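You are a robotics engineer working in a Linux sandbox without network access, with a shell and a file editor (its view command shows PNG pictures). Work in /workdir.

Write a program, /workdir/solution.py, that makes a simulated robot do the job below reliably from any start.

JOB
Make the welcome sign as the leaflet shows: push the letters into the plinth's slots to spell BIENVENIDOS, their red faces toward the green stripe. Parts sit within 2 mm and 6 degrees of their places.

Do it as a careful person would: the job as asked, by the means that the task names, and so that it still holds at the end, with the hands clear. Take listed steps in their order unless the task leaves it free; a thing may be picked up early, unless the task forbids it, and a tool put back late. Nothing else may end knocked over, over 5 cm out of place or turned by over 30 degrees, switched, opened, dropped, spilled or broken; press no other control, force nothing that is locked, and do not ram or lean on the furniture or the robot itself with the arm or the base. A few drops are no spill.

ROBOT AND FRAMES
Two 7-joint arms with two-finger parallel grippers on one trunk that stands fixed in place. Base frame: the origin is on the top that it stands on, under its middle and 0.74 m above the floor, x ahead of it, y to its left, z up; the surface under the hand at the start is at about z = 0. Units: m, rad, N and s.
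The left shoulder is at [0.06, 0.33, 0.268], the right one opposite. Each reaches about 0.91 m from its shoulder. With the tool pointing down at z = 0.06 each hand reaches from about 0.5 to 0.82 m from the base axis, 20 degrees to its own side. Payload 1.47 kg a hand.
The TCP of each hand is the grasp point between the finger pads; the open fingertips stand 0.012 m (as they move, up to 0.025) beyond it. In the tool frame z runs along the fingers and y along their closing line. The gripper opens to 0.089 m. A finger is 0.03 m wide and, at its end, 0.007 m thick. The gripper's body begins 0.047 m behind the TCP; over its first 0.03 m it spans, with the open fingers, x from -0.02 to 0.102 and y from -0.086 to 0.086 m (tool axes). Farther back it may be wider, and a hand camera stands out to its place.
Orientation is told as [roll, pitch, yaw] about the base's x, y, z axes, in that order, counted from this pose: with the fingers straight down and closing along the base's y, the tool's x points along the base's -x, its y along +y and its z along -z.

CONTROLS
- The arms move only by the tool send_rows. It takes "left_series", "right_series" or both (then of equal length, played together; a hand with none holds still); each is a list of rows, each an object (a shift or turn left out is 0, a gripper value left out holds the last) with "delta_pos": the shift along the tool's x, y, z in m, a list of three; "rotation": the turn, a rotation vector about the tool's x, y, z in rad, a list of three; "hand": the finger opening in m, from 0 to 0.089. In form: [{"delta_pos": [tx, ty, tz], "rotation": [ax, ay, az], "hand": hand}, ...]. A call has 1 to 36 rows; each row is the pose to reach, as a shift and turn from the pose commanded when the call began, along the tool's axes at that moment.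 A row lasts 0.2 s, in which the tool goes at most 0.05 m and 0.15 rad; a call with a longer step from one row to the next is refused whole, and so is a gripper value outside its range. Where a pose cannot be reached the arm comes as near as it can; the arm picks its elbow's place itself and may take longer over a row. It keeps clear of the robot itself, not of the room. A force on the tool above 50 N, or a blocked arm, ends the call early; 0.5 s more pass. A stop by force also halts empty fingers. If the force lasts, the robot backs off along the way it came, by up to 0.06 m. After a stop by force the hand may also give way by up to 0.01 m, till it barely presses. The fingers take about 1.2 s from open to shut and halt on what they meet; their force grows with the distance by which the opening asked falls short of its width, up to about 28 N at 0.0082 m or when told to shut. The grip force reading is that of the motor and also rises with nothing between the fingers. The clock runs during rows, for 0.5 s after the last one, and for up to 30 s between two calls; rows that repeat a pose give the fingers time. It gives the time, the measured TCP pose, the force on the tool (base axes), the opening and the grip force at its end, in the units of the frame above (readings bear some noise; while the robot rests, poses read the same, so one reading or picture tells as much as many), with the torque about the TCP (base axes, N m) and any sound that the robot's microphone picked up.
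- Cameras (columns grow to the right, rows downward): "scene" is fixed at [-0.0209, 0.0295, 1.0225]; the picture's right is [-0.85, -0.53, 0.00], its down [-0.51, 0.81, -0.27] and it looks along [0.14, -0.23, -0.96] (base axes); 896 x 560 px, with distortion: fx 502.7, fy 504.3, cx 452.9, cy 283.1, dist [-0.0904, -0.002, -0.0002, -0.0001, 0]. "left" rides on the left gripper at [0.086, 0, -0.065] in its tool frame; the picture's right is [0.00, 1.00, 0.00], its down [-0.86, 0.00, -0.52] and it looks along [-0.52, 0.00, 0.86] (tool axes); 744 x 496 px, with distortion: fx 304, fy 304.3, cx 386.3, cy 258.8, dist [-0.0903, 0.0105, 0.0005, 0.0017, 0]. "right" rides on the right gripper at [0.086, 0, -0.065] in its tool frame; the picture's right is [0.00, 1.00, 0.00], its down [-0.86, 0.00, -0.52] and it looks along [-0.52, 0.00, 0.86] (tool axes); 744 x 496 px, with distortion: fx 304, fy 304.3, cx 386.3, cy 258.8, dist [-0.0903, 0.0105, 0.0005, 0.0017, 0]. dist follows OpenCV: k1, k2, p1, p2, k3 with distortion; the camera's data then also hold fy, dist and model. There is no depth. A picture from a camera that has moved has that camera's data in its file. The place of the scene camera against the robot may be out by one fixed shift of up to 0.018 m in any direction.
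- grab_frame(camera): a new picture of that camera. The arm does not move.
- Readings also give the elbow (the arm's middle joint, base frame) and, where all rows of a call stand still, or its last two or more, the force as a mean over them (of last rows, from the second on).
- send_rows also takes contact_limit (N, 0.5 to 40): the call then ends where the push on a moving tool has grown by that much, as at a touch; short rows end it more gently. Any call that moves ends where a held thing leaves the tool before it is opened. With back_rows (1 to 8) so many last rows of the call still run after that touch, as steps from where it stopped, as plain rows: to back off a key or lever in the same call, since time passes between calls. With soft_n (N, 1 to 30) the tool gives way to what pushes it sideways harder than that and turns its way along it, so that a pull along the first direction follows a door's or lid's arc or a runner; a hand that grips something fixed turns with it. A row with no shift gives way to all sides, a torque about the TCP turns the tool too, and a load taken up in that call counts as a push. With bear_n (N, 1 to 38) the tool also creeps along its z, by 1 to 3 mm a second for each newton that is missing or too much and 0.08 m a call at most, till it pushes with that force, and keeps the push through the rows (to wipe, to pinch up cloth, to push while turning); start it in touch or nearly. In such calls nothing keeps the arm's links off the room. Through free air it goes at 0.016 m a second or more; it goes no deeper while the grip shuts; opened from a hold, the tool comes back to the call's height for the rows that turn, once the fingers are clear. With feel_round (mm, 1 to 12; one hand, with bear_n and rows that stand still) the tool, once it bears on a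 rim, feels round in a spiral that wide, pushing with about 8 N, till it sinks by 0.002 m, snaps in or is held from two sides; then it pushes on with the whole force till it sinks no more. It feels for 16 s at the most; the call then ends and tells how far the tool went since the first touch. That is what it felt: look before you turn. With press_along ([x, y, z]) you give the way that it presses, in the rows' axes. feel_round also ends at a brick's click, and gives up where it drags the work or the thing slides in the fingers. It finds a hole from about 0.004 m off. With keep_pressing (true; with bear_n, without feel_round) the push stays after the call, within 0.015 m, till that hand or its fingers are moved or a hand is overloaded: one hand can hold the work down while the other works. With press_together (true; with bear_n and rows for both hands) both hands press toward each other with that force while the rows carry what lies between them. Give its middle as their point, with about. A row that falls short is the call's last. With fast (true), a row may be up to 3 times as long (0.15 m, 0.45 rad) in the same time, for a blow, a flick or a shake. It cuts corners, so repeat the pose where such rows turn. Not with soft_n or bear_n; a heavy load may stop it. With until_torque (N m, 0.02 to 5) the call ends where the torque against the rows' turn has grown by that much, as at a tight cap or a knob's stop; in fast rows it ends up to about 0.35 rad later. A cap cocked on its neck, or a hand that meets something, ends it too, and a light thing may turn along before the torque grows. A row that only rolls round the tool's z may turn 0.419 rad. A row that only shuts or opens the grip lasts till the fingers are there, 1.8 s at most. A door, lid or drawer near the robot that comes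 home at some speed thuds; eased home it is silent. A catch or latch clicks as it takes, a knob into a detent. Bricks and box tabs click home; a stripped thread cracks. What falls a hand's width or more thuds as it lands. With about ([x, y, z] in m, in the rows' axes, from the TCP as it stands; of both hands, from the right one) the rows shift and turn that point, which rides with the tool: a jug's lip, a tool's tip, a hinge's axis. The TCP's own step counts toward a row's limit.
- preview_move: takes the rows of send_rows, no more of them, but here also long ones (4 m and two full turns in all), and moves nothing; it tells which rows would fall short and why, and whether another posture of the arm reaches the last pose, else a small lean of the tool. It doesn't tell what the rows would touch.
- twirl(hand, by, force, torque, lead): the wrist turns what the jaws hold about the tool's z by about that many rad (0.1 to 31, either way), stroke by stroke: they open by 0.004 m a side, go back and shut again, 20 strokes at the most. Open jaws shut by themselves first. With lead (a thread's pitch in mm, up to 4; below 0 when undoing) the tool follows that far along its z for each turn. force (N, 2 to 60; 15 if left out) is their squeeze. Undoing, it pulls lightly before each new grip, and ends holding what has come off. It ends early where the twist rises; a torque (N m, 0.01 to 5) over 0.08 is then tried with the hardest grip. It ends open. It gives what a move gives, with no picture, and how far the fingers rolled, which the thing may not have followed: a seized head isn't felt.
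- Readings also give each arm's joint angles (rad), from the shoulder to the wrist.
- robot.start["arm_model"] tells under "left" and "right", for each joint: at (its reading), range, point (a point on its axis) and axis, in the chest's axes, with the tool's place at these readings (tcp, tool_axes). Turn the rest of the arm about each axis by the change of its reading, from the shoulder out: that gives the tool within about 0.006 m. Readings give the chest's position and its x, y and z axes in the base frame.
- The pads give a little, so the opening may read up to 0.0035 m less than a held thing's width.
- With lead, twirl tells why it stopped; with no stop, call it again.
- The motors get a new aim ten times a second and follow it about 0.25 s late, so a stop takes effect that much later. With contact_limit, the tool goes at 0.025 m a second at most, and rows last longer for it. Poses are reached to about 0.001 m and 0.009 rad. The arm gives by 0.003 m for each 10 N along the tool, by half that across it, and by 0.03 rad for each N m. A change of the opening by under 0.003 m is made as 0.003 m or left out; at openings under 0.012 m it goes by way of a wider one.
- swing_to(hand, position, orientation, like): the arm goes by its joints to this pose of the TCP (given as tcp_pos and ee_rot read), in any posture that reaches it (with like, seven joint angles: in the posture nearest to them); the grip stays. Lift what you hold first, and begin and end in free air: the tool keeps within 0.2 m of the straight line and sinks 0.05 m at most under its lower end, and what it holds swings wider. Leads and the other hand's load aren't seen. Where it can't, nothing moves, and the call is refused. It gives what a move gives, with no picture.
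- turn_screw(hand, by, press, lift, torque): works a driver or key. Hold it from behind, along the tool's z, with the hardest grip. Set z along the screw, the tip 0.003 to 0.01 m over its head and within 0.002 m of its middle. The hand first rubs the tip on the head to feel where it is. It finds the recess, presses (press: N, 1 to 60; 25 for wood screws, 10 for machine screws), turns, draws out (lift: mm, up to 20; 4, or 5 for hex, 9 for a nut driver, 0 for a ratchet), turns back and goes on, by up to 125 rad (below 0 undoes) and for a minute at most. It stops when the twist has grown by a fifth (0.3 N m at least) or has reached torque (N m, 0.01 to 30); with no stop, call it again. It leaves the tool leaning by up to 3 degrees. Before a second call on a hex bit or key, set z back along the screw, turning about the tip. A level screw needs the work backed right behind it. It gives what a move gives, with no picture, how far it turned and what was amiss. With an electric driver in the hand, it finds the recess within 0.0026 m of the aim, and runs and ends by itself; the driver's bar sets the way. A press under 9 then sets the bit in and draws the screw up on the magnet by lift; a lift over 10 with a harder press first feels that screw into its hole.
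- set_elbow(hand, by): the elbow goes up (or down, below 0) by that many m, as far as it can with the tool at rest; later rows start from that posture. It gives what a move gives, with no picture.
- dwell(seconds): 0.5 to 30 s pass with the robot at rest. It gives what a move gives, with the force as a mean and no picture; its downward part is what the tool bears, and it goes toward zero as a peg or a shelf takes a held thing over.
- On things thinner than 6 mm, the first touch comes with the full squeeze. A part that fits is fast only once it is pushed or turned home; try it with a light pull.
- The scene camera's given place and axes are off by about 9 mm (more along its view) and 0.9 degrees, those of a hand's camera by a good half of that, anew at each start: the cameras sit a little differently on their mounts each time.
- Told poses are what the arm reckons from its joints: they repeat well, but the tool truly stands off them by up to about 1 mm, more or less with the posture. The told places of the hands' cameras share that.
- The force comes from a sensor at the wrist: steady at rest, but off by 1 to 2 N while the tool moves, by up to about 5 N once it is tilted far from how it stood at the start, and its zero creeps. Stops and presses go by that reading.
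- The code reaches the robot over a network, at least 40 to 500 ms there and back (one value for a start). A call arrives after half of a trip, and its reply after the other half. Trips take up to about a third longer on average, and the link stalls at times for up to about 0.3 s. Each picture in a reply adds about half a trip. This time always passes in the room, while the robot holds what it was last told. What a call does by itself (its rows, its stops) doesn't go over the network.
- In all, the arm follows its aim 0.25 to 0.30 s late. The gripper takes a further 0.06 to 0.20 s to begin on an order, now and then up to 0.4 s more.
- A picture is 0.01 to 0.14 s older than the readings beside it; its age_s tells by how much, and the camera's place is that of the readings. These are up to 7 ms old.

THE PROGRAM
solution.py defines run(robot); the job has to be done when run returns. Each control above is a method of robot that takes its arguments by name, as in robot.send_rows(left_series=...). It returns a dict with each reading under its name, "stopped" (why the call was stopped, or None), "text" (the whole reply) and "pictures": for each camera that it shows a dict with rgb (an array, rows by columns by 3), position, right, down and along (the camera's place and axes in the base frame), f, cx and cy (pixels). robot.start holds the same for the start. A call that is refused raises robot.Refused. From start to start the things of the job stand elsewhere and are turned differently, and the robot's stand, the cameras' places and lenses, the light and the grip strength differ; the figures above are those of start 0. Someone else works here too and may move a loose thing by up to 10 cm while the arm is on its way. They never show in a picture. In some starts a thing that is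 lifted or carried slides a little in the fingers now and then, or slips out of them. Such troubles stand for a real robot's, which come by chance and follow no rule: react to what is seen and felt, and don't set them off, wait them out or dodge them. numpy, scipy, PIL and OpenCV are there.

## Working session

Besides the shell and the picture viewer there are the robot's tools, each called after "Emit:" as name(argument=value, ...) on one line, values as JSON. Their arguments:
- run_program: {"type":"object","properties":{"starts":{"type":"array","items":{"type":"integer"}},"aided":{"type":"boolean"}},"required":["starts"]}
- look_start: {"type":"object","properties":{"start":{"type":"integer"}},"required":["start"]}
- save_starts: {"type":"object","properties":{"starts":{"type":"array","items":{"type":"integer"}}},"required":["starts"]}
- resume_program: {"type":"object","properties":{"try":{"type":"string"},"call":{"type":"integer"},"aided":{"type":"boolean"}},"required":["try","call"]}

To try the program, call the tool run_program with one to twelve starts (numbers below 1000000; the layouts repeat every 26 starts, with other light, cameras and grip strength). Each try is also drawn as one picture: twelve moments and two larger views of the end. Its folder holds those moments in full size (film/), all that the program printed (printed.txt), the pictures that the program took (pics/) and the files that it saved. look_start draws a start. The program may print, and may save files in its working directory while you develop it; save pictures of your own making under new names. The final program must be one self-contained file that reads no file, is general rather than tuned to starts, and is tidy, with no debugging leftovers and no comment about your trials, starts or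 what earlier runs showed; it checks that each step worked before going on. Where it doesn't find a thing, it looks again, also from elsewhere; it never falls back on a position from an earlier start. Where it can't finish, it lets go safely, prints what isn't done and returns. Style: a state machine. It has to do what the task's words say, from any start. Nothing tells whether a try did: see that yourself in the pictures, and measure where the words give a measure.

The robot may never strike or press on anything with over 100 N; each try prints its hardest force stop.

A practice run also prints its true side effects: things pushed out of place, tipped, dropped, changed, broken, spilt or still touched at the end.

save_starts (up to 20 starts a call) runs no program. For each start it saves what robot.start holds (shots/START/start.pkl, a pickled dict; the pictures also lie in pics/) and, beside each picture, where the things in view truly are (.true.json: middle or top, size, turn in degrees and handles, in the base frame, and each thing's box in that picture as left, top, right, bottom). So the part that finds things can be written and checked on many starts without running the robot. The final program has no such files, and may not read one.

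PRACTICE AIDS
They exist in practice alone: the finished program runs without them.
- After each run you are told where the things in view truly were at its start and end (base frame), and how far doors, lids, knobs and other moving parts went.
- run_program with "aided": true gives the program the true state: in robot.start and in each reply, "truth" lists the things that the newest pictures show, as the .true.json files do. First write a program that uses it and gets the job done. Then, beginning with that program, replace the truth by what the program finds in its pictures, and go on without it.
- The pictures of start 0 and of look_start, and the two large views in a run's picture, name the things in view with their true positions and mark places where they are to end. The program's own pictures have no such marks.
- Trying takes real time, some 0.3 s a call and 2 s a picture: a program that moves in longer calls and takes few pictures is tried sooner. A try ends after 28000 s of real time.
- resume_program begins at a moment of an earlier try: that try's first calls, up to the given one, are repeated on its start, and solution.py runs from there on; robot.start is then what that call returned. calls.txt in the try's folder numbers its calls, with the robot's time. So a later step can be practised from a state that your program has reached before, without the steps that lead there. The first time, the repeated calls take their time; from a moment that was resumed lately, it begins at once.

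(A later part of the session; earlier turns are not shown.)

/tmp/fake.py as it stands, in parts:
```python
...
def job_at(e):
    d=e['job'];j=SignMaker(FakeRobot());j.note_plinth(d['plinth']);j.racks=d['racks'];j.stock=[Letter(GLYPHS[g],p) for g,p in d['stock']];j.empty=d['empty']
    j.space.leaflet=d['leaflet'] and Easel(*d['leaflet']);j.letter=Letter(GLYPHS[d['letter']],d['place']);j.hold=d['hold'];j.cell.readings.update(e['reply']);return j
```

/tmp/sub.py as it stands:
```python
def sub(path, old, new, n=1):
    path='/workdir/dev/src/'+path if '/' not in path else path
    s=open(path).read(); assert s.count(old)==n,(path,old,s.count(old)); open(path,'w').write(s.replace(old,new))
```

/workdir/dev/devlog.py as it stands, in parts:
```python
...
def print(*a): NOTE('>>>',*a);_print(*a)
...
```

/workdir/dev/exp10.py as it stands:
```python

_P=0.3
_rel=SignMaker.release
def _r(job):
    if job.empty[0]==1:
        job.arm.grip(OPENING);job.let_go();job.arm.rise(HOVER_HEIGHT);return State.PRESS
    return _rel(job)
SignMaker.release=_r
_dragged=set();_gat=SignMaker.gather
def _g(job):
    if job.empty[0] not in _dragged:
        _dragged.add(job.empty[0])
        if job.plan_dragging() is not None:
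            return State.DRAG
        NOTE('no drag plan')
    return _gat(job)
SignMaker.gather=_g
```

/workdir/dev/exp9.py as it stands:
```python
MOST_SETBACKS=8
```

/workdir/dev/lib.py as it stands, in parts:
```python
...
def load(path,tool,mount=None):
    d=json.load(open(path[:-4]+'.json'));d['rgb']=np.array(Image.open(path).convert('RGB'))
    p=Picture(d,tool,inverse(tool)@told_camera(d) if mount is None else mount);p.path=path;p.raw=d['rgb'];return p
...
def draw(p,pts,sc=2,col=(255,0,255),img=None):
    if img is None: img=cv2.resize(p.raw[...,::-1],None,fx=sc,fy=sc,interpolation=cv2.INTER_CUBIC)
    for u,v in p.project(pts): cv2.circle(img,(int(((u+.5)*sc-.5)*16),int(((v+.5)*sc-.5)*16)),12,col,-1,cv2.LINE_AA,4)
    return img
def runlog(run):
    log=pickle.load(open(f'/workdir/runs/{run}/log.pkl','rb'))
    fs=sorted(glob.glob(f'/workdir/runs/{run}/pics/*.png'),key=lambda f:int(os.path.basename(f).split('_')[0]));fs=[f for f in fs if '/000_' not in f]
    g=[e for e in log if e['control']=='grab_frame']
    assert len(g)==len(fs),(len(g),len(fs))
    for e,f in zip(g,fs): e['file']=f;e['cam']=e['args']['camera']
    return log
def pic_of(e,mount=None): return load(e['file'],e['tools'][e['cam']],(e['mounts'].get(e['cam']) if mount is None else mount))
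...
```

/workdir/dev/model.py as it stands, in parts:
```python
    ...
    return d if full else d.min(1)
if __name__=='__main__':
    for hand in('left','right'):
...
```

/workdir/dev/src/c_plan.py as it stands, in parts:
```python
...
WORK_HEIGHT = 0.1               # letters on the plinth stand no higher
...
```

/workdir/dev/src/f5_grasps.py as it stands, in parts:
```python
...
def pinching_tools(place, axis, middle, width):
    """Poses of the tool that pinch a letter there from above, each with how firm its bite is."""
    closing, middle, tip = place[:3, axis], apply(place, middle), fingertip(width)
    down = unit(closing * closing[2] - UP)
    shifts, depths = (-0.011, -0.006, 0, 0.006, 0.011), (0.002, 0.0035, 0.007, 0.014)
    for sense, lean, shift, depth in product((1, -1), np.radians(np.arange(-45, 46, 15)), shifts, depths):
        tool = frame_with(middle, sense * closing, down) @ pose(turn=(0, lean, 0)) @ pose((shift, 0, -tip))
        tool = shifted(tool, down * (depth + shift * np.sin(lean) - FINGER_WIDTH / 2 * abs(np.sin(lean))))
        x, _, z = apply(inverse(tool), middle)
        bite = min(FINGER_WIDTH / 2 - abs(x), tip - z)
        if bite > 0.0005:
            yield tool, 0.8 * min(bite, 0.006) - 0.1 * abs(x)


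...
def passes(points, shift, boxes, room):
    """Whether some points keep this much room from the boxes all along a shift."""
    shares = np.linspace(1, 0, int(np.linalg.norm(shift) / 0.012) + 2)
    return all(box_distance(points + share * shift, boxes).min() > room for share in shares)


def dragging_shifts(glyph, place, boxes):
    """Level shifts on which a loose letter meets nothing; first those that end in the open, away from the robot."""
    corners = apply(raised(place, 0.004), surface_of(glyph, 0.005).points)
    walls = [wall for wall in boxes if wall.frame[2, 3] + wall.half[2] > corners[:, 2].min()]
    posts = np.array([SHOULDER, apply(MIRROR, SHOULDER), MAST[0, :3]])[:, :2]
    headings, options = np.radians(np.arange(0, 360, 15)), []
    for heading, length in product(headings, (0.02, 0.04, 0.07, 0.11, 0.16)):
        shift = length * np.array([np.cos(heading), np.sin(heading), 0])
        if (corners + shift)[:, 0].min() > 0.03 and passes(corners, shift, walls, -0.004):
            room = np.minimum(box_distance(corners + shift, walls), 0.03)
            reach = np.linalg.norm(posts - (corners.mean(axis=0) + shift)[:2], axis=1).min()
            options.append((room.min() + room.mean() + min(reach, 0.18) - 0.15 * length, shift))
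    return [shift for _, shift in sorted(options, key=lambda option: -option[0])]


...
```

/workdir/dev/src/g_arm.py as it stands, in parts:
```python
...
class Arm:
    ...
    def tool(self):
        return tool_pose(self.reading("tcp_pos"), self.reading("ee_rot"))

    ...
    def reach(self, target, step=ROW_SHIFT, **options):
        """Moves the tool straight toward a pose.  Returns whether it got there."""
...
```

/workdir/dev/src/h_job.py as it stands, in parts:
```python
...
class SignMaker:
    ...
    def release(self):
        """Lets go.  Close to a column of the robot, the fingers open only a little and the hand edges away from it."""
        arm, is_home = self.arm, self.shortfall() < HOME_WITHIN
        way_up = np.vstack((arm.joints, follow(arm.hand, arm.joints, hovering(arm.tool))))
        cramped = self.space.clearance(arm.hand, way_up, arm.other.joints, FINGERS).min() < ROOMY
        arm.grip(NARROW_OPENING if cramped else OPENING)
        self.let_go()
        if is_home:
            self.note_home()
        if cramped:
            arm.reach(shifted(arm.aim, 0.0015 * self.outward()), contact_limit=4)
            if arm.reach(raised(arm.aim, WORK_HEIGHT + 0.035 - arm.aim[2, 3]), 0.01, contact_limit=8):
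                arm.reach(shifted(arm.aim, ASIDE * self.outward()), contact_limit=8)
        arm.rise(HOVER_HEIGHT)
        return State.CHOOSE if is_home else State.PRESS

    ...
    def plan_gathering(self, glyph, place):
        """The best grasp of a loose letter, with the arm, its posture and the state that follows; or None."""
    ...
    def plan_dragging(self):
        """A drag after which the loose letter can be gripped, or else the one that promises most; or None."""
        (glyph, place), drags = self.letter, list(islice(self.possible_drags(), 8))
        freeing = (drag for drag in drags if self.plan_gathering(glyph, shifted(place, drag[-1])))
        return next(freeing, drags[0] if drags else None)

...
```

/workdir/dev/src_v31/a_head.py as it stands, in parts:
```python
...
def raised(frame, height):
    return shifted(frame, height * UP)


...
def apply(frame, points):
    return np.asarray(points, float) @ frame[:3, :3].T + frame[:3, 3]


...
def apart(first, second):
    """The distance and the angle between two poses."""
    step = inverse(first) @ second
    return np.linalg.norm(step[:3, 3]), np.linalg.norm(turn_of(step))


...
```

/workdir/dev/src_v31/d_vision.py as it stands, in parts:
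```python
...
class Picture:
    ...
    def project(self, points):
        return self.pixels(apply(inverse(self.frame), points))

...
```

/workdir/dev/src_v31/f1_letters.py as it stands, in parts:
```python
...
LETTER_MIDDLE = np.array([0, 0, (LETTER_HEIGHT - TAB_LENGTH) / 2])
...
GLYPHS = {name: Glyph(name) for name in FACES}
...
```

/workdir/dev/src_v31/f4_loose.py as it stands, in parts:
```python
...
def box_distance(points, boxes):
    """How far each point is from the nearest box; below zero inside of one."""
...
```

```bash
cd /workdir; for s in 18 19 24; do echo "--- $s"; awk '/== RELEASE/{p=1;buf=""} p{buf=buf"\n"$0} /== CHOOSE|== PRESS/{if(p&&buf~/cont=/)print buf;p=0}' runs/032_start$s/notes.txt | grep -v "^==\|^$" | cut -c1-200; grep -c "!!" runs/032_start$s/notes.txt;  grep "out of reach\|blocked" runs/032_start$s/notes.txt | cut -c1-220; done
```

```text
--- 18
   #292 506.4 send_ r [190.5 -288.1 89.4] [0.1 0.7 87.4] F[-0.1, -0.2, -0.2] g16.0   
   #293 507.4 send_ r [192.0 -287.5 87.4] [0.1 0.7 87.4] F[-0.3, -0.3, -0.2] g16.0  cont=4 
   #294 509.9 send_ r [191.6 -287.7 133.4] [0.1 0.6 87.4] F[-0.2, -0.3, -0.2] g16.0  cont=8 
   #295 511.5 send_ r [213.8 -288.6 132.8] [0.2 0.7 87.4] F[-0.5, -0.3, -0.2] g16.0  cont=8 
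   #296 512.7 send_ r [213.7 -287.9 187.6] [-0.1 1.0 87.4] F[-0.1, -0.4, -0.2] g16.0   
   #318 548.0 send_ r [189.2 -314.7 89.2] [0.1 0.0 87.1] F[-0.2, -0.2, -0.1] g16.3   
   #319 549.0 send_ r [190.1 -315.4 85.4] [0.1 0.0 87.1] F[-0.2, -0.2, -0.4] g16.3  cont=4 
   #320 551.6 send_ r [190.3 -315.0 131.4] [0.0 0.0 87.1] F[0.0, -0.4, -0.4] g16.3  cont=8 
   #321 553.2 send_ r [212.1 -316.4 131.4] [0.1 0.0 87.1] F[-0.1, -0.2, -0.2] g16.3  cont=8 
   #322 554.3 send_ r [211.9 -316.4 187.3] [0.0 0.0 87.1] F[0.1, -0.4, -0.2] g16.3   
   #349 598.8 send_ r [187.4 -359.1 88.4] [-0.1 -14.0 87.5] F[0.0, -0.6, -0.1] g16.3   
   #350 599.8 send_ r [188.6 -358.7 85.2] [-0.1 -14.0 87.5] F[-0.2, -0.6, 0.0] g16.3  cont=4 
   #351 602.4 send_ r [188.3 -358.9 131.7] [-0.1 -14.0 87.5] F[-0.3, -0.5, -0.2] g16.3  cont=8 
   #352 604.0 send_ r [211.0 -360.1 131.3] [0.0 -14.0 87.5] F[-0.1, -0.6, -0.1] g16.3  cont=8 
   #353 605.1 send_ r [210.9 -359.8 186.4] [0.1 -14.0 87.4] F[-0.1, -0.6, -0.3] g16.3   
   #382 652.0 send_ r [186.0 -394.6 95.2] [0.1 0.1 87.4] F[-0.1, -0.1, -0.2] g15.6   
   #383 653.0 send_ r [187.3 -394.3 91.5] [0.1 0.1 87.3] F[-0.1, -0.2, -0.3] g15.6  cont=4 
   #384 655.3 send_ r [187.3 -394.7 131.2] [0.1 0.2 87.4] F[0.1, -0.2, -0.4] g15.6  cont=8 
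   #385 657.0 send_ r [209.2 -395.9 131.4] [0.1 0.1 87.4] F[-0.1, -0.5, 0.1] g15.6  cont=8 
   #386 658.1 send_ r [208.8 -395.4 186.3] [0.0 0.2 87.3] F[-0.2, -0.1, -0.4] g15.6   
3
--- 19
   #304 478.6 send_ r [194.0 -286.1 88.8] [0.1 -7.2 83.2] F[-1.0, -0.3, -0.1] g16.5   
   #305 479.3 send_ r [195.5 -286.1 85.7] [0.1 -7.3 83.2] F[-1.0, -0.5, -0.2] g16.5  cont=4 
   #306 481.8 send_ r [195.3 -285.8 130.9] [0.1 -7.3 83.2] F[-1.0, -0.1, -0.2] g16.5  cont=8 
   #307 482.8 send_ r [194.8 -285.9 190.6] [-0.3 -7.0 83.2] F[-0.7, -0.2, -0.2] g16.5   
   #331 519.0 send_ r [190.5 -324.9 89.0] [0.5 -6.9 83.4] F[-1.0, -0.5, -0.2] g15.5   
   #332 519.8 send_ r [191.6 -325.1 84.9] [0.0 -7.0 83.4] F[-1.2, -0.3, -0.2] g15.5  cont=4 
   #333 522.4 send_ r [192.5 -325.0 135.2] [0.0 -7.0 83.4] F[-1.0, -0.4, -0.3] g15.5  cont=8 
   #334 523.8 send_ r [214.7 -326.9 135.5] [0.0 -7.0 83.4] F[-1.2, -0.5, 0.0] g15.5  cont=8 
   #335 524.8 send_ r [214.6 -326.9 190.9] [-0.1 -7.0 83.4] F[-1.1, -0.4, -0.5] g15.5   
1
--- 24
   #303 489.2 send_ r [199.0 -347.4 89.5] [0.2 -6.5 85.6] F[0.6, 0.2, -0.5] g16.5   
   #304 490.1 send_ r [199.9 -347.0 86.2] [0.2 -6.5 85.6] F[0.6, 0.2, -0.7] g16.5  cont=4 
   #305 492.6 send_ r [199.4 -347.3 132.1] [0.1 -6.5 85.6] F[0.8, -0.4, -0.5] g16.5  cont=8 
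   #306 494.2 send_ r [222.4 -348.9 131.4] [0.2 -6.5 85.6] F[0.4, 0.0, -0.6] g16.5  cont=8 
   #307 495.2 send_ r [222.0 -348.8 186.6] [0.1 -6.5 85.6] F[0.9, 0.1, -1.0] g16.5   
0
```

View /workdir/runs/032_start24/film.png

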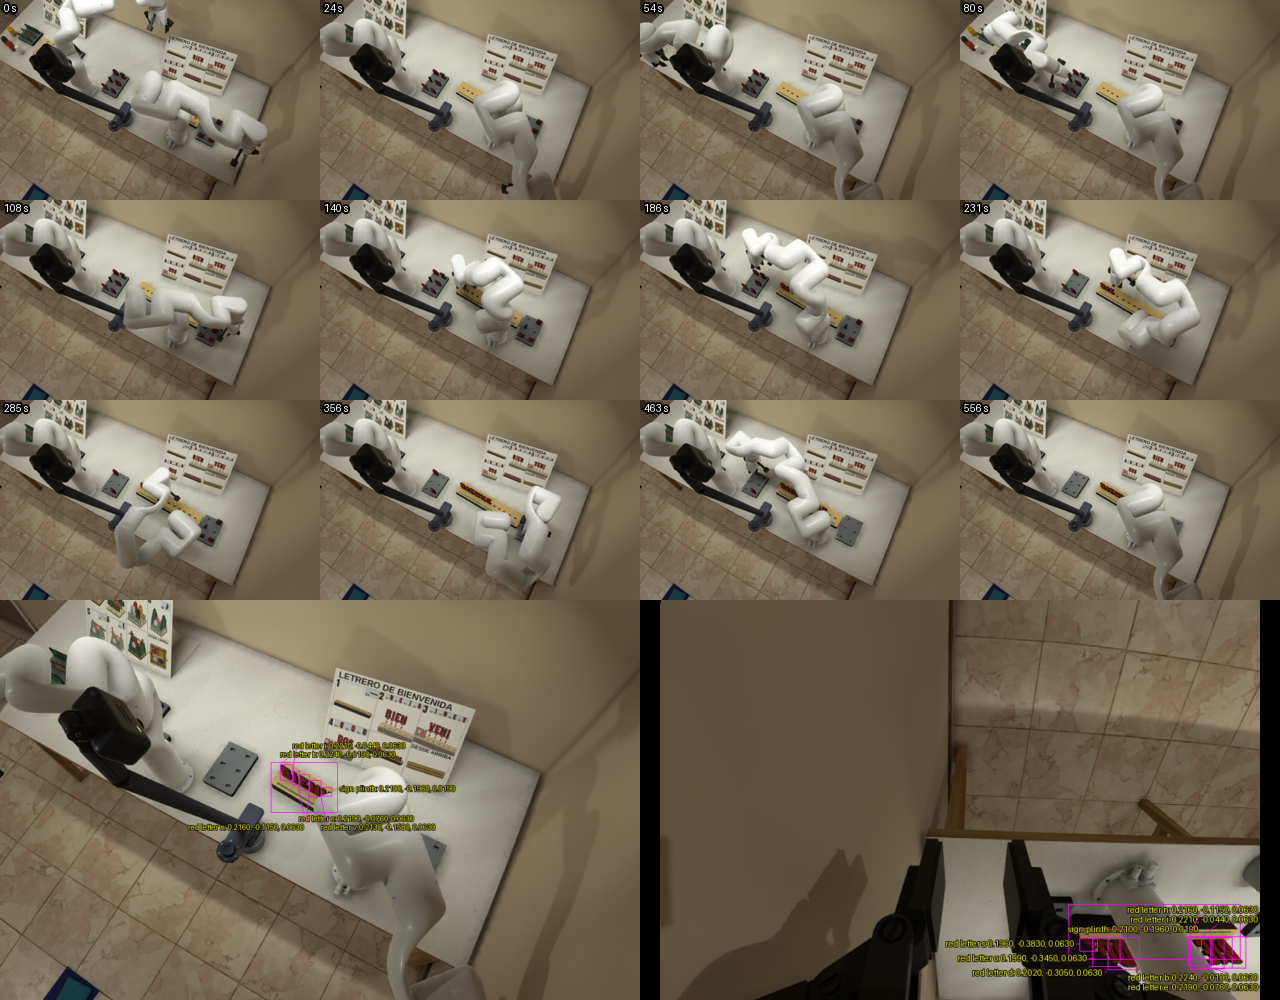

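```bash
cd /workdir/dev; python3 - <<'EOF'
exec(open('/tmp/sub.py').read())
sub('h_job.py',"""            if arm.reach(raised(arm.aim, WORK_HEIGHT + 0.035 - arm.aim[2, 3]), 0.01, contact_limit=8):
""","""            arm.reach(raised(arm.aim, WORK_HEIGHT + 0.038 - arm.aim[2, 3]), 0.01, contact_limit=8)
            if arm.tool[2, 3] > WORK_HEIGHT + 0.03:
""")
EOF
echo "MOST_SETBACKS=16" > exp9.py; ./build.sh dev/devlog.py dev/exp8.py dev/exp10.py dev/exp9.py
```

```text
(no output)
```

Emit:
run_program(starts=[5,15,21,25], aided=true)

```text
start 5: the program ran to its end; ended at 928 s after 495 calls; force stops 0; side effects: none; picture: runs/033_start5/film.png
truly, at the start (base frame, m): sign plinth middle [0.217, -0.172, 0.019], turned -80.0 degrees; red letter b middle [0.175, -0.52, 0.043], turned -90.0 degrees; red letter i middle [0.175, 0.21, 0.043], turned -90.0 degrees; red letter e middle [0.235, 0.15, 0.043], turned -90.0 degrees; red letter n middle [0.115, -0.46, 0.043], turned -90.0 degrees; red letter v middle [0.115, 0.21, 0.043], turned -90.0 degrees; red letter e middle [0.235, -0.52, 0.043], turned -90.0 degrees; red letter n middle [0.175, 0.15, 0.043], turned -90.0 degrees; red letter i middle [0.175, -0.46, 0.043], turned -90.0 degrees; red letter d middle [0.115, -0.52, 0.043], turned -90.0 degrees; red letter o middle [0.235, 0.21, 0.043], turned -90.0 degrees; red letter s middle [0.115, 0.15, 0.043], turned -90.0 degrees; leaflet middle [0.512, -0.183, 0.133], turned -87.0 degrees
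truly, at the end (base frame, m): sign plinth middle [0.217, -0.172, 0.019], turned -80.0 degrees; red letter b middle [0.185, 0.013, 0.063], turned -80.0 degrees; red letter i middle [0.19, -0.02, 0.063], turned -80.0 degrees; red letter e middle [0.196, -0.052, 0.063], turned -80.0 degrees; red letter n middle [0.224, -0.212, 0.063], turned -80.0 degrees; red letter v middle [0.21, -0.134, 0.063], turned -80.0 degrees; red letter e middle [0.217, -0.173, 0.063], turned -80.0 degrees; red letter n middle [0.203, -0.091, 0.063], turned -80.0 degrees; red letter i middle [0.23, -0.246, 0.063], turned -80.0 degrees; red letter d middle [0.236, -0.279, 0.063], turned -80.0 degrees; red letter o middle [0.243, -0.318, 0.063], turned -80.0 degrees; red letter s middle [0.249, -0.356, 0.063], turned -80.0 degrees; handle bar middle [0.075, 0.62, 0.018], turned -90.0 degrees
CARRY: INJECTED I
The I has to be drawn into the open.
The I has to be put down and gripped afresh.
The sign is done.
filled 11 calls 495 clock 928.3

start 15: the program ran to its end; ended at 1833 s after 758 calls; force stops 0; side effects: none; picture: runs/033_start15/film.png
truly, at the start (base frame, m): sign plinth middle [0.206, -0.207, 0.019], turned 89.0 degrees; red letter b middle [0.175, -0.52, 0.043], turned -90.0 degrees; red letter i middle [0.175, 0.21, 0.043], turned -90.0 degrees; red letter e middle [0.235, 0.15, 0.043], turned -90.0 degrees; red letter n middle [0.115, -0.46, 0.043], turned -90.0 degrees; red letter v middle [0.115, 0.21, 0.043], turned -90.0 degrees; red letter e middle [0.235, -0.52, 0.043], turned -90.0 degrees; red letter n middle [0.175, 0.15, 0.043], turned -90.0 degrees; red letter i middle [0.175, -0.46, 0.043], turned -90.0 degrees; red letter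 d middle [0.115, -0.52, 0.043], turned -90.0 degrees; red letter o middle [0.235, 0.21, 0.043], turned -90.0 degrees; red letter s middle [0.115, 0.15, 0.043], turned -90.0 degrees; leaflet middle [0.409, -0.225, 0.133], turned -98.0 degrees
truly, at the end (base frame, m): sign plinth middle [0.206, -0.207, 0.019], turned 89.0 degrees; red letter b middle [0.202, -0.394, 0.063], turned 89.0 degrees; red letter i middle [0.207, -0.131, 0.063], turned 89.0 degrees; red letter e middle [0.204, -0.329, 0.063], turned 89.0 degrees; red letter n middle [0.206, -0.166, 0.063], turned 89.0 degrees; red letter v middle [0.205, -0.246, 0.063], turned 89.0 degrees; red letter e middle [0.206, -0.206, 0.063], turned 89.0 degrees; red letter n middle [0.205, -0.289, 0.063], turned 89.0 degrees; red letter i middle [0.203, -0.361, 0.063], turned 89.0 degrees; red letter d middle [0.208, -0.098, 0.063], turned 89.0 degrees; red letter o middle [0.208, -0.059, 0.063], turned 89.0 degrees; red letter s middle [0.209, -0.02, 0.063], turned 89.0 degrees; handle bar middle [0.075, 0.62, 0.018], turned -90.0 degrees
CARRY: INJECTED B
The B has to be drawn into the open.
DRAG: the right hand was stopped short
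CARRY: INJECTED V
The V has to be drawn into the open.
The V has to be put down and gripped afresh.
CARRY: INJECTED I
CARRY: INJECTED D
The D has to be drawn into the open.
CARRY: INJECTED O
The O has to be drawn into the open.
The O has to be drawn into the open.
The sign is done.
filled 11 calls 758 clock 1833.2

start 21: the program ran to its end; ended at 310 s after 150 calls; force stops 0; side effects: none; picture: runs/033_start21/film.png
truly, at the start (base frame, m): sign plinth middle [0.219, -0.164, 0.019], turned -90.0 degrees; red letter b middle [0.175, -0.52, 0.043], turned -90.0 degrees; red letter i middle [0.175, 0.21, 0.043], turned -90.0 degrees; red letter e middle [0.235, 0.15, 0.043], turned -90.0 degrees; red letter n middle [0.115, -0.46, 0.043], turned -90.0 degrees; red letter v middle [0.115, 0.21, 0.043], turned -90.0 degrees; red letter e middle [0.235, -0.52, 0.043], turned -90.0 degrees; red letter n middle [0.175, 0.15, 0.043], turned -90.0 degrees; red letter i middle [0.175, -0.46, 0.043], turned -90.0 degrees; red letter d middle [0.115, -0.52, 0.043], turned -90.0 degrees; red letter o middle [0.235, 0.21, 0.043], turned -90.0 degrees; red letter s middle [0.115, 0.15, 0.043], turned -90.0 degrees; leaflet middle [0.489, -0.161, 0.133], turned -99.0 degrees
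truly, at the end (base frame, m): sign plinth middle [0.219, -0.164, 0.019], turned -90.0 degrees; red letter b middle [0.219, 0.023, 0.063], turned -90.0 degrees; red letter i middle [0.227, 0.147, 0.054], turned -101.0 degrees; red letter e middle [0.24, 0.15, 0.044], turned -90.0 degrees; red letter n middle [0.115, -0.46, 0.043], turned -90.0 degrees; red letter v middle [0.115, 0.21, 0.043], turned -90.0 degrees; red letter n middle [0.175, 0.15, 0.043], turned -90.0 degrees; red letter i middle [0.175, -0.46, 0.043], turned -90.0 degrees; red letter d middle [0.115, -0.52, 0.043], turned -90.0 degrees; red letter o middle [0.235, 0.21, 0.043], turned -90.0 degrees; red letter s middle [0.115, 0.15, 0.043], turned -90.0 degrees; handle bar middle [0.075, 0.62, 0.018], turned -90.0 degrees
CARRY: INJECTED I
No hand can get at the I.
Not done: the I in slot 2, the E in slot 3, the N in slot 4, the V in slot 5, the E in slot 6, the N in slot 7, the I in slot 8, the D in slot 9, the O in slot 10, the S in slot 11
filled 1 calls 150 clock 309.9

start 25: the program ran to its end; ended at 1718 s after 803 calls; force stops 0; side effects: none; picture: runs/033_start25/film.png
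truly, at the start (base frame, m): sign plinth middle [0.255, -0.112, 0.019], turned -77.0 degrees; red letter b middle [0.175, -0.52, 0.043], turned -90.0 degrees; red letter i middle [0.175, 0.21, 0.043], turned -90.0 degrees; red letter e middle [0.235, 0.15, 0.043], turned -90.0 degrees; red letter n middle [0.115, -0.46, 0.043], turned -90.0 degrees; red letter v middle [0.115, 0.21, 0.043], turned -90.0 degrees; red letter e middle [0.235, -0.52, 0.043], turned -90.0 degrees; red letter n middle [0.175, 0.15, 0.043], turned -90.0 degrees; red letter i middle [0.175, -0.46, 0.043], turned -90.0 degrees; red letter d middle [0.115, -0.52, 0.043], turned -90.0 degrees; red letter o middle [0.235, 0.21, 0.043], turned -90.0 degrees; red letter s middle [0.115, 0.15, 0.043], turned -90.0 degrees; leaflet middle [0.5, -0.138, 0.133], turned -86.0 degrees
truly, at the end (base frame, m): sign plinth middle [0.255, -0.112, 0.019], turned -77.0 degrees; red letter b middle [0.212, 0.07, 0.063], turned -77.0 degrees; red letter i middle [0.22, 0.037, 0.063], turned -77.0 degrees; red letter e middle [0.227, 0.006, 0.063], turned -77.0 degrees; red letter n middle [0.264, -0.152, 0.063], turned -77.0 degrees; red letter v middle [0.246, -0.074, 0.063], turned -77.0 degrees; red letter e middle [0.255, -0.114, 0.063], turned -77.0 degrees; red letter n middle [0.237, -0.033, 0.063], turned -77.0 degrees; red letter i middle [0.272, -0.186, 0.063], turned -77.0 degrees; red letter d middle [0.279, -0.218, 0.063], turned -77.0 degrees; red letter o middle [0.288, -0.257, 0.063], turned -77.0 degrees; red letter s middle [0.297, -0.295, 0.063], turned -77.0 degrees
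CARRY: INJECTED B
The B has to be drawn into the open.
CARRY: INJECTED N
The N has to be drawn into the open.
The N has to be put down and gripped afresh.
CARRY: INJECTED I
The I has to be drawn into the open.
The I has to be put down and gripped afresh.
CARRY: INJECTED O
The O has to be drawn into the open.
The O has to be put down and gripped afresh.
The sign is done.
filled 11 calls 803 clock 1717.8
```

```bash
cd /workdir; tail -42 runs/033_start21/notes.txt | cut -c1-170 | grep -v "swing" ; python3 - <<'EOF'
exec(open('/workdir/dev/lib.py').read())
L=runlog('033_start21');g=[e for e in L if 'file' in e][-3:];last=L[-1]['job']
ims=[]
for e in g:
    p=pic_of(e);P=last['place'];G=GLYPHS['I']
    img=draw(p,apply(P,G.corners),sc=3);u,v=(p.project(apply(P,LETTER_MIDDLE)[None])[0]*3).astype(int)
    ims.append(cv2.copyMakeBorder(img,300,300,300,300,cv2.BORDER_CONSTANT)[v+60:v+540,u+60:u+540])
cv2.imwrite('/tmp/p.png',np.hstack(ims))
EOF
```

```text
leaflet 417 [-0.21   0.166]
== SEARCH
   #120 pic right
   #124 pic right
rough [0.1582 0.36   0.075 ] [0.1459 0.4132 0.0275] (np.float64(356.43895877293505), np.float64(0.046587786599711266))
   #134 pic left
close 1 [0.1444 0.4168 0.025 ] (np.float64(455.59619218910075), np.float64(0.10681331586824355)) [-0.73  0.68  0.01]
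rough [0.2182 0.15   0.024 ] [0.2306 0.1481 0.0429] (np.float64(115.80757911631409), np.float64(0.045280483522201806))
   #137 pic left
   #140 pic left
   #143 pic left
close 3 [0.2267 0.1473 0.054 ] (np.float64(147.68395207396924), np.float64(0.03770854977567925)) [-0.06 -0.32  0.95]
== GATHER
no drag plan
   vs truth ('i', [-0.3, 0.3, 0.0], 19) tilt 19
== DRAG
>>> No hand can get at the I.
== GIVE_UP
>>> Not done: the I in slot 2, the E in slot 3, the N in slot 4, the V in slot 5, the E in slot 6, the N in slot 7, the I in slot 8, the D in slot 9, the O in slot 10, th
   #144 296.1 send_ l [220.6 148.6 193.0] [-0.2 -15.1 -2.4] F[-0.4, 0.5, 0.1] g35.5   
   #145 297.2 send_ l [220.6 148.6 193.0] [-0.2 -15.1 -2.4] F[-0.2, 0.3, -0.1] g35.5   
== FINISH
   #146 298.2 send_ l [220.6 148.6 193.0] [-0.2 -15.1 -2.4] F[-0.1, 0.6, -0.2] g35.5   
```

View /tmp/p.png

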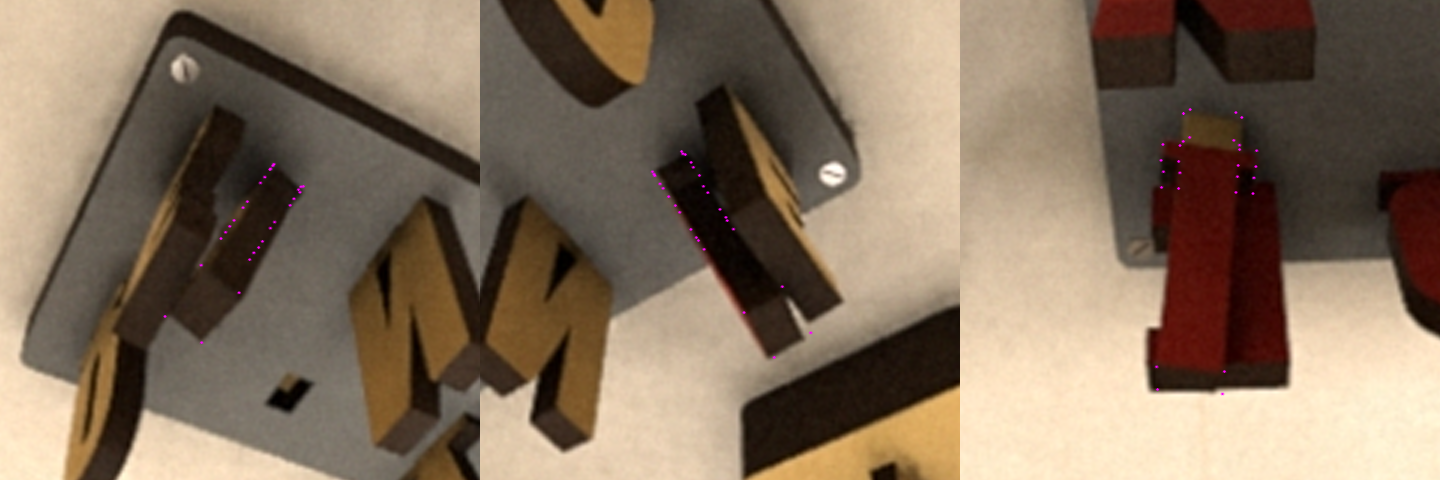

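```bash
cd /workdir/dev; python3 - <<'EOF'
exec(open('/tmp/sub.py').read())
F='f5_grasps.py'
sub(F,"shifts, depths = (-0.011, -0.006, 0, 0.006, 0.011), (0.002, 0.0035, 0.007, 0.014)","shifts, depths = (-0.014, -0.011, -0.006, 0, 0.006, 0.011, 0.014), (0.002, 0.0035, 0.007, 0.014)")
sub(F,"""    headings, options = np.radians(np.arange(0, 360, 15)), []
""","""    headings, options = np.radians(np.arange(0, 360, 15)), []
    overlap = min(box_distance(corners, walls).min() - 0.0015, -0.004)      # a neighbour may have given way
""")
sub(F,"passes(corners, shift, walls, -0.004)","passes(corners, shift, walls, overlap)")
EOF
cat > /tmp/t9.py <<'EOF'
exec(open('/workdir/dev/lib.py').read());exec(open('/tmp/fake.py').read())
import re
def NOTE(*a): pass
def cases(pat):
    for f in sorted(glob.glob(f'/workdir/runs/{pat}/notes.txt')):
        if not os.path.exists(f.replace('notes.txt','log.pkl')): continue
        T=open(f).read().split('\n');L=None;last=0;seen=[]
        for l in T:
            m=re.match(r'\s+#(\d+) ',l)
            if m: last=int(m.group(1))
            if l=='== GATHER':
                L=L or pickle.load(open(f.replace('notes.txt','log.pkl'),'rb'))
                nxt=[e for e in L[last:last+6] if 'job' in e]
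                if not nxt or nxt[0]['job'].get('place') is None or 'empty' not in nxt[0]['job'] or not nxt[0]['job']['empty']: continue
                P=nxt[0]['job']['place']
                if any(apart(P,Q)[0]<0.004 for Q in seen): continue
                seen.append(P);yield f.split('/')[3],last,nxt[0]
if __name__=='__main__':
  from collections import Counter
  C=Counter()
  for run,n,e in cases(sys.argv[1]):
    j=job_at(e);j.hold=None;t=time.time();p=j.plan_gathering(*j.letter);C[p[3].name if p else None]+=1
    if not p or len(sys.argv)>2:
        d=j.plan_dragging()
        print(run,n,j.letter.glyph.name,(apply(j.letter.place,LETTER_MIDDLE)*1000).round(),j.letter.place[2,:3].round(2),p and (p[1].hand,p[3].name,round(p[0].worth*1000,1),round(p[0].width*1000),p[0].hold[2,:3].round(2)),'drag',d and (d[0].hand,(d[2][:3,3]*1000).round(),(d[3]*1000).round()),round(time.time()-t),flush=True)
  print(C)
EOF
python3 /tmp/t9.py 033_start21 v; (python3 /tmp/t9.py '02[1-3]*' > /tmp/o1.txt 2>&1 &  python3 /tmp/t9.py '0[23][34-9]*' > /tmp/o2.txt 2>&1; wait); cat /tmp/o1.txt /tmp/o2.txt | cut -c1-200
```

```text
033_start21 143 I [227. 147.  54.] [-0.06 -0.32  0.95] None drag ('left', array([236., 147., 114.]), array([70.,  0.,  0.])) 14
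Counter({None: 1})
021_start15 134 I [ 275. -421.    5.] [-0.  1. -0.] None drag ('right', array([ 265., -391.,   37.]), array([ -0., -20.,   0.])) 5
022_start112 1142 N [  52. -312.   75.] [ 0.27 -0.12  0.96] None drag None 16
022_start112 2338 N [108.  -8.   4.] [ 0.  1. -0.] None drag None 11
Counter({'LAY_DOWN': 15, 'HAND_OVER': 15, 'CARRY': 14, None: 3})
033_start15 652 O [293. -51.   4.] [0. 1. 0.] None drag ('left', array([293., -46.,  33.]), array([ 28., 106.,   0.])) 6
033_start21 143 I [227. 147.  54.] [-0.06 -0.32  0.95] None drag ('left', array([236., 147., 114.]), array([70.,  0.,  0.])) 12
Counter({'HAND_OVER': 25, 'LAY_DOWN': 20, 'CARRY': 16, None: 2})
```

```bash
cd /workdir; ls dev dev/src; wc -l dev/src/*.py; grep -n "def dragging_shifts" -A75 dev/src/f5_grasps.py
```

```text
dev:
base.py
build.sh
crop.py
dev_samples.py
devlog.py
exp1.py
exp10.py
exp11.py
exp12.py
exp2.py
exp3.py
exp4.py
exp5.py
exp6.py
exp7.py
exp8.py
exp9.py
final.sh
final_v25.py
glyphs.pkl
kin.py
lib.py
m1.png
m2.png
m3.png
model.py
mont.py
ovl.py
src
src_v24
src_v31

dev/src:
a_head.py
b_kin.py
c_plan.py
d_vision.py
e_plinth.py
f1_letters.py
f2_racks.py
f3_hold.py
f4_loose.py
f5_grasps.py
g_arm.py
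h_job.py
    83 dev/src/a_head.py
   147 dev/src/b_kin.py
   181 dev/src/c_plan.py
   192 dev/src/d_vision.py
   140 dev/src/e_plinth.py
    96 dev/src/f1_letters.py
    98 dev/src/f2_racks.py
    80 dev/src/f3_hold.py
   261 dev/src/f4_loose.py
   167 dev/src/f5_grasps.py
   169 dev/src/g_arm.py
   725 dev/src/h_job.py
  2339 total
93:def dragging_shifts(glyph, place, boxes):
94-    """Level shifts on which a loose letter meets nothing; first those that end in the open, away from the robot."""
95-    corners = apply(raised(place, 0.004), surface_of(glyph, 0.005).points)
96-    walls = [wall for wall in boxes if wall.frame[2, 3] + wall.half[2] > corners[:, 2].min()]
97-    posts = np.array([SHOULDER, apply(MIRROR, SHOULDER), MAST[0, :3]])[:, :2]
98-    headings, options = np.radians(np.arange(0, 360, 15)), []
99-    overlap = min(box_distance(corners, walls).min() - 0.0015, -0.004)      # a neighbour may have given way
100-    for heading, length in product(headings, (0.02, 0.04, 0.07, 0.11, 0.16)):
101-        shift = length * np.array([np.cos(heading), np.sin(heading), 0])
102-        if (corners + shift)[:, 0].min() > 0.03 and passes(corners, shift, walls, overlap):
103-            room = np.minimum(box_distance(corners + shift, walls), 0.03)
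104-            reach = np.linalg.norm(posts - (corners.mean(axis=0) + shift)[:2], axis=1).min()
105-            options.append((room.min() + room.mean() + min(reach, 0.18) - 0.15 * length, shift))
106-    return [shift for _, shift in sorted(options, key=lambda option: -option[0])]
107-
108-
109-def is_usual(hold, glyph):
110-    """Whether a letter that is held so can go into the plinth."""
111-    turn = turn_of(hold @ inverse(usual_hold(glyph)))
112-    along, down, _ = slide_between(usual_hold(glyph, turn[1]), hold)
113-    return np.linalg.norm(turn) < MOST_TILT and abs(along) < 0.0055 and abs(down) < 0.016
114-
115-
116-def can_hand_over(hold, glyph):
117-    """Whether the hand's camera sees a face of a letter that is held so, and the other hand can take it as usual."""
118-    eye = apply(inverse(hold), CAMERA_ON_TOOL) - LETTER_MIDDLE
119-    if abs(hold[1, 0]) < 0.95 or abs(unit(eye)[1]) < 0.4 or apply(inverse(hold), 0.024 * UP)[2] > 0.02:
120-        return False
121-    giver = gripper_boxes(inverse(hold), 2 * glyph.half_width)
122-    taker = hull_points(gripper_boxes(inverse(usual_hold(glyph)), OPENING))
123-    return box_distance(taker, giver).min() > 0.004 and box_distance(taker, giver[-3:]).min() > 0.025
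124-
125-
126-def meeting_places(giver, hold):
127-    """Poses of a held letter between the arms, at which each hand leans toward it from its own side."""
128-    giving, taking = hold[2, :3], -UP
129-    own = frame_with((0, 0, 0), unit(giving - taking), unit(giving + taking))
130-    toward = frame_with((0, 0, 0), (0, 1 if giver == "right" else -1, 0), -UP)
131-    for height, pitch, yaw, x in product((0.22, 0.27), (0, -0.35), (0, 0.4, -0.4), (0.25, 0.21, 0.29)):
132-        yield pose((x, 0, height), (0, pitch, yaw)) @ toward @ inverse(own)
133-
134-
135-def free_spots(boxes):
136-    """Spots on the bench with room for a letter: first those that are roomy and between the arms."""
137-    spots = lattice(np.arange(0.1, 0.42, 0.01), np.arange(-0.68, 0.3, 0.01), [0]).reshape(-1, 3)
138-    room = np.minimum(box_distance(spots, boxes), 0.06)
139-    worth = np.where(room > 0.03, room - 0.1 * np.linalg.norm(spots - (0.27, 0, 0), axis=1), -1)
140-    while worth.max() > -1:
141-        spot = spots[worth.argmax()]
142-        worth[np.linalg.norm(spots - spot, axis=1) < 0.04] = -1
143-        yield spot
144-
145-
146-def laying_tools(glyph, hold, width, boxes):
147-    """Poses of the tool that set a held letter on a free part of the bench.
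148-
149-    One that is held from its top is stood on its tab, any other is leant so that it comes to lie flat.
150-    """
151-    pointing = hold[2, :3]
152-    rests = [-UP] if pointing[2] < -0.7 else [(0, side, 0) for side in (1, -1) if side * pointing[1] > -0.3]
153-    ways = []
154-    for rest in rests:
155-        turn = unit(np.cross(pointing, rest)) * min(np.arccos(min(pointing @ rest, 1)), np.pi / 6)
156-        down = apply(pose(turn=turn), pointing)
157-        tool = inverse(frame_with((0, 0, 0), unit(np.cross(down, (1, 0.1, 0.1))), -down)) @ inverse(hold)
158-        letter = apply(tool @ hold, glyph.corners)
159-        points = np.vstack((letter, hull_points(gripper_boxes(tool, min(width + 0.016, WIDEST)))))
160-        centring = pose(-np.append(letter.mean(axis=0)[:2], points[:, 2].min()))
161-        ways.append((centring @ tool, apply(centring, points)))
162-    for spot, yaw, (tool, points) in product(free_spots(boxes), np.radians(np.arange(0, 360, 45)), ways):
163-        placing = pose(spot, yaw * UP)
164-        if box_distance(apply(placing, points), boxes).min() > 0.012:
165-            yield placing @ tool
166-
167-
```

```bash
cd /workdir; cat /tmp/t9.py; cat dev/final.sh; cat dev/build.sh
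```

```text
exec(open('/workdir/dev/lib.py').read());exec(open('/tmp/fake.py').read())
import re
def NOTE(*a): pass
def cases(pat):
    for f in sorted(glob.glob(f'/workdir/runs/{pat}/notes.txt')):
        if not os.path.exists(f.replace('notes.txt','log.pkl')): continue
        T=open(f).read().split('\n');L=None;last=0;seen=[]
        for l in T:
            m=re.match(r'\s+#(\d+) ',l)
            if m: last=int(m.group(1))
            if l=='== GATHER':
                L=L or pickle.load(open(f.replace('notes.txt','log.pkl'),'rb'))
                nxt=[e for e in L[last:last+6] if 'job' in e]
                if not nxt or nxt[0]['job'].get('place') is None or 'empty' not in nxt[0]['job'] or not nxt[0]['job']['empty']: continue
                P=nxt[0]['job']['place']
                if any(apart(P,Q)[0]<0.004 for Q in seen): continue
                seen.append(P);yield f.split('/')[3],last,nxt[0]
if __name__=='__main__':
  from collections import Counter
  C=Counter()
  for run,n,e in cases(sys.argv[1]):
    j=job_at(e);j.hold=None;t=time.time();p=j.plan_gathering(*j.letter);C[p[3].name if p else None]+=1
    if not p or len(sys.argv)>2:
        d=j.plan_dragging()
        print(run,n,j.letter.glyph.name,(apply(j.letter.place,LETTER_MIDDLE)*1000).round(),j.letter.place[2,:3].round(2),p and (p[1].hand,p[3].name,round(p[0].worth*1000,1),round(p[0].width*1000),p[0].hold[2,:3].round(2)),'drag',d and (d[0].hand,(d[2][:3,3]*1000).round(),(d[3]*1000).round()),round(time.time()-t),flush=True)
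  print(C)
#!/bin/bash
# builds the clean solution.py
cd /workdir; cat dev/src/*.py | grep -v '^\s*NOTE(' | sed -e :a -e '/^\n*$/{$d;N;ba' -e '}' > solution.py; python3 -m py_compile solution.py
python3 - <<'PY'
import ast,re
s=open('/workdir/solution.py').read()
for i,l in enumerate(s.split('\n'),1):
    if len(l)>120: print('long',i,len(l),l.strip()[:90])
    if l.rstrip()!=l: print('trail',i)
t=ast.parse(s)
defs=set()
for n in ast.walk(t):
    if isinstance(n,(ast.FunctionDef,ast.ClassDef)): defs.add(n.name)
    if isinstance(n,ast.Name) and isinstance(n.ctx,ast.Store): defs.add(n.id)
    if isinstance(n,ast.Attribute) and isinstance(n.ctx,ast.Store): defs.add(n.attr)
    if isinstance(n,ast.alias): defs.add(n.asname or n.name)
    if isinstance(n,ast.arg): defs.add(n.arg)
uses=set()
for n in ast.walk(t):
    if isinstance(n,ast.Name) and isinstance(n.ctx,ast.Load): uses.add(n.id)
    if isinstance(n,ast.Attribute) and isinstance(n.ctx,ast.Load): uses.add(n.attr)
print('unused',sorted(d for d in defs-uses if d.upper() not in uses))
import builtins
print('undefined',sorted(n.id for n in ast.walk(t) if isinstance(n,ast.Name) and isinstance(n.ctx,ast.Load) and n.id not in defs and not hasattr(builtins,n.id)))
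for f in ast.walk(t):
    if isinstance(f,ast.FunctionDef):
        st={n.id for n in ast.walk(f) if isinstance(n,ast.Name) and isinstance(n.ctx,ast.Store)}|{a.arg for a in f.args.args}
        ld={n.id for n in ast.walk(f) if isinstance(n,ast.Name) and isinstance(n.ctx,ast.Load)}
        if st-ld-{'_','self'}: print('unused local',f.name,st-ld-{'_','self'})
print(len(s.split('\n')),'lines')
PY
#!/bin/bash
# usage: build.sh [extra files...]  -> solution.py
cd /workdir; cat dev/src/*.py "$@" > solution.py; python3 -m py_compile solution.py
```

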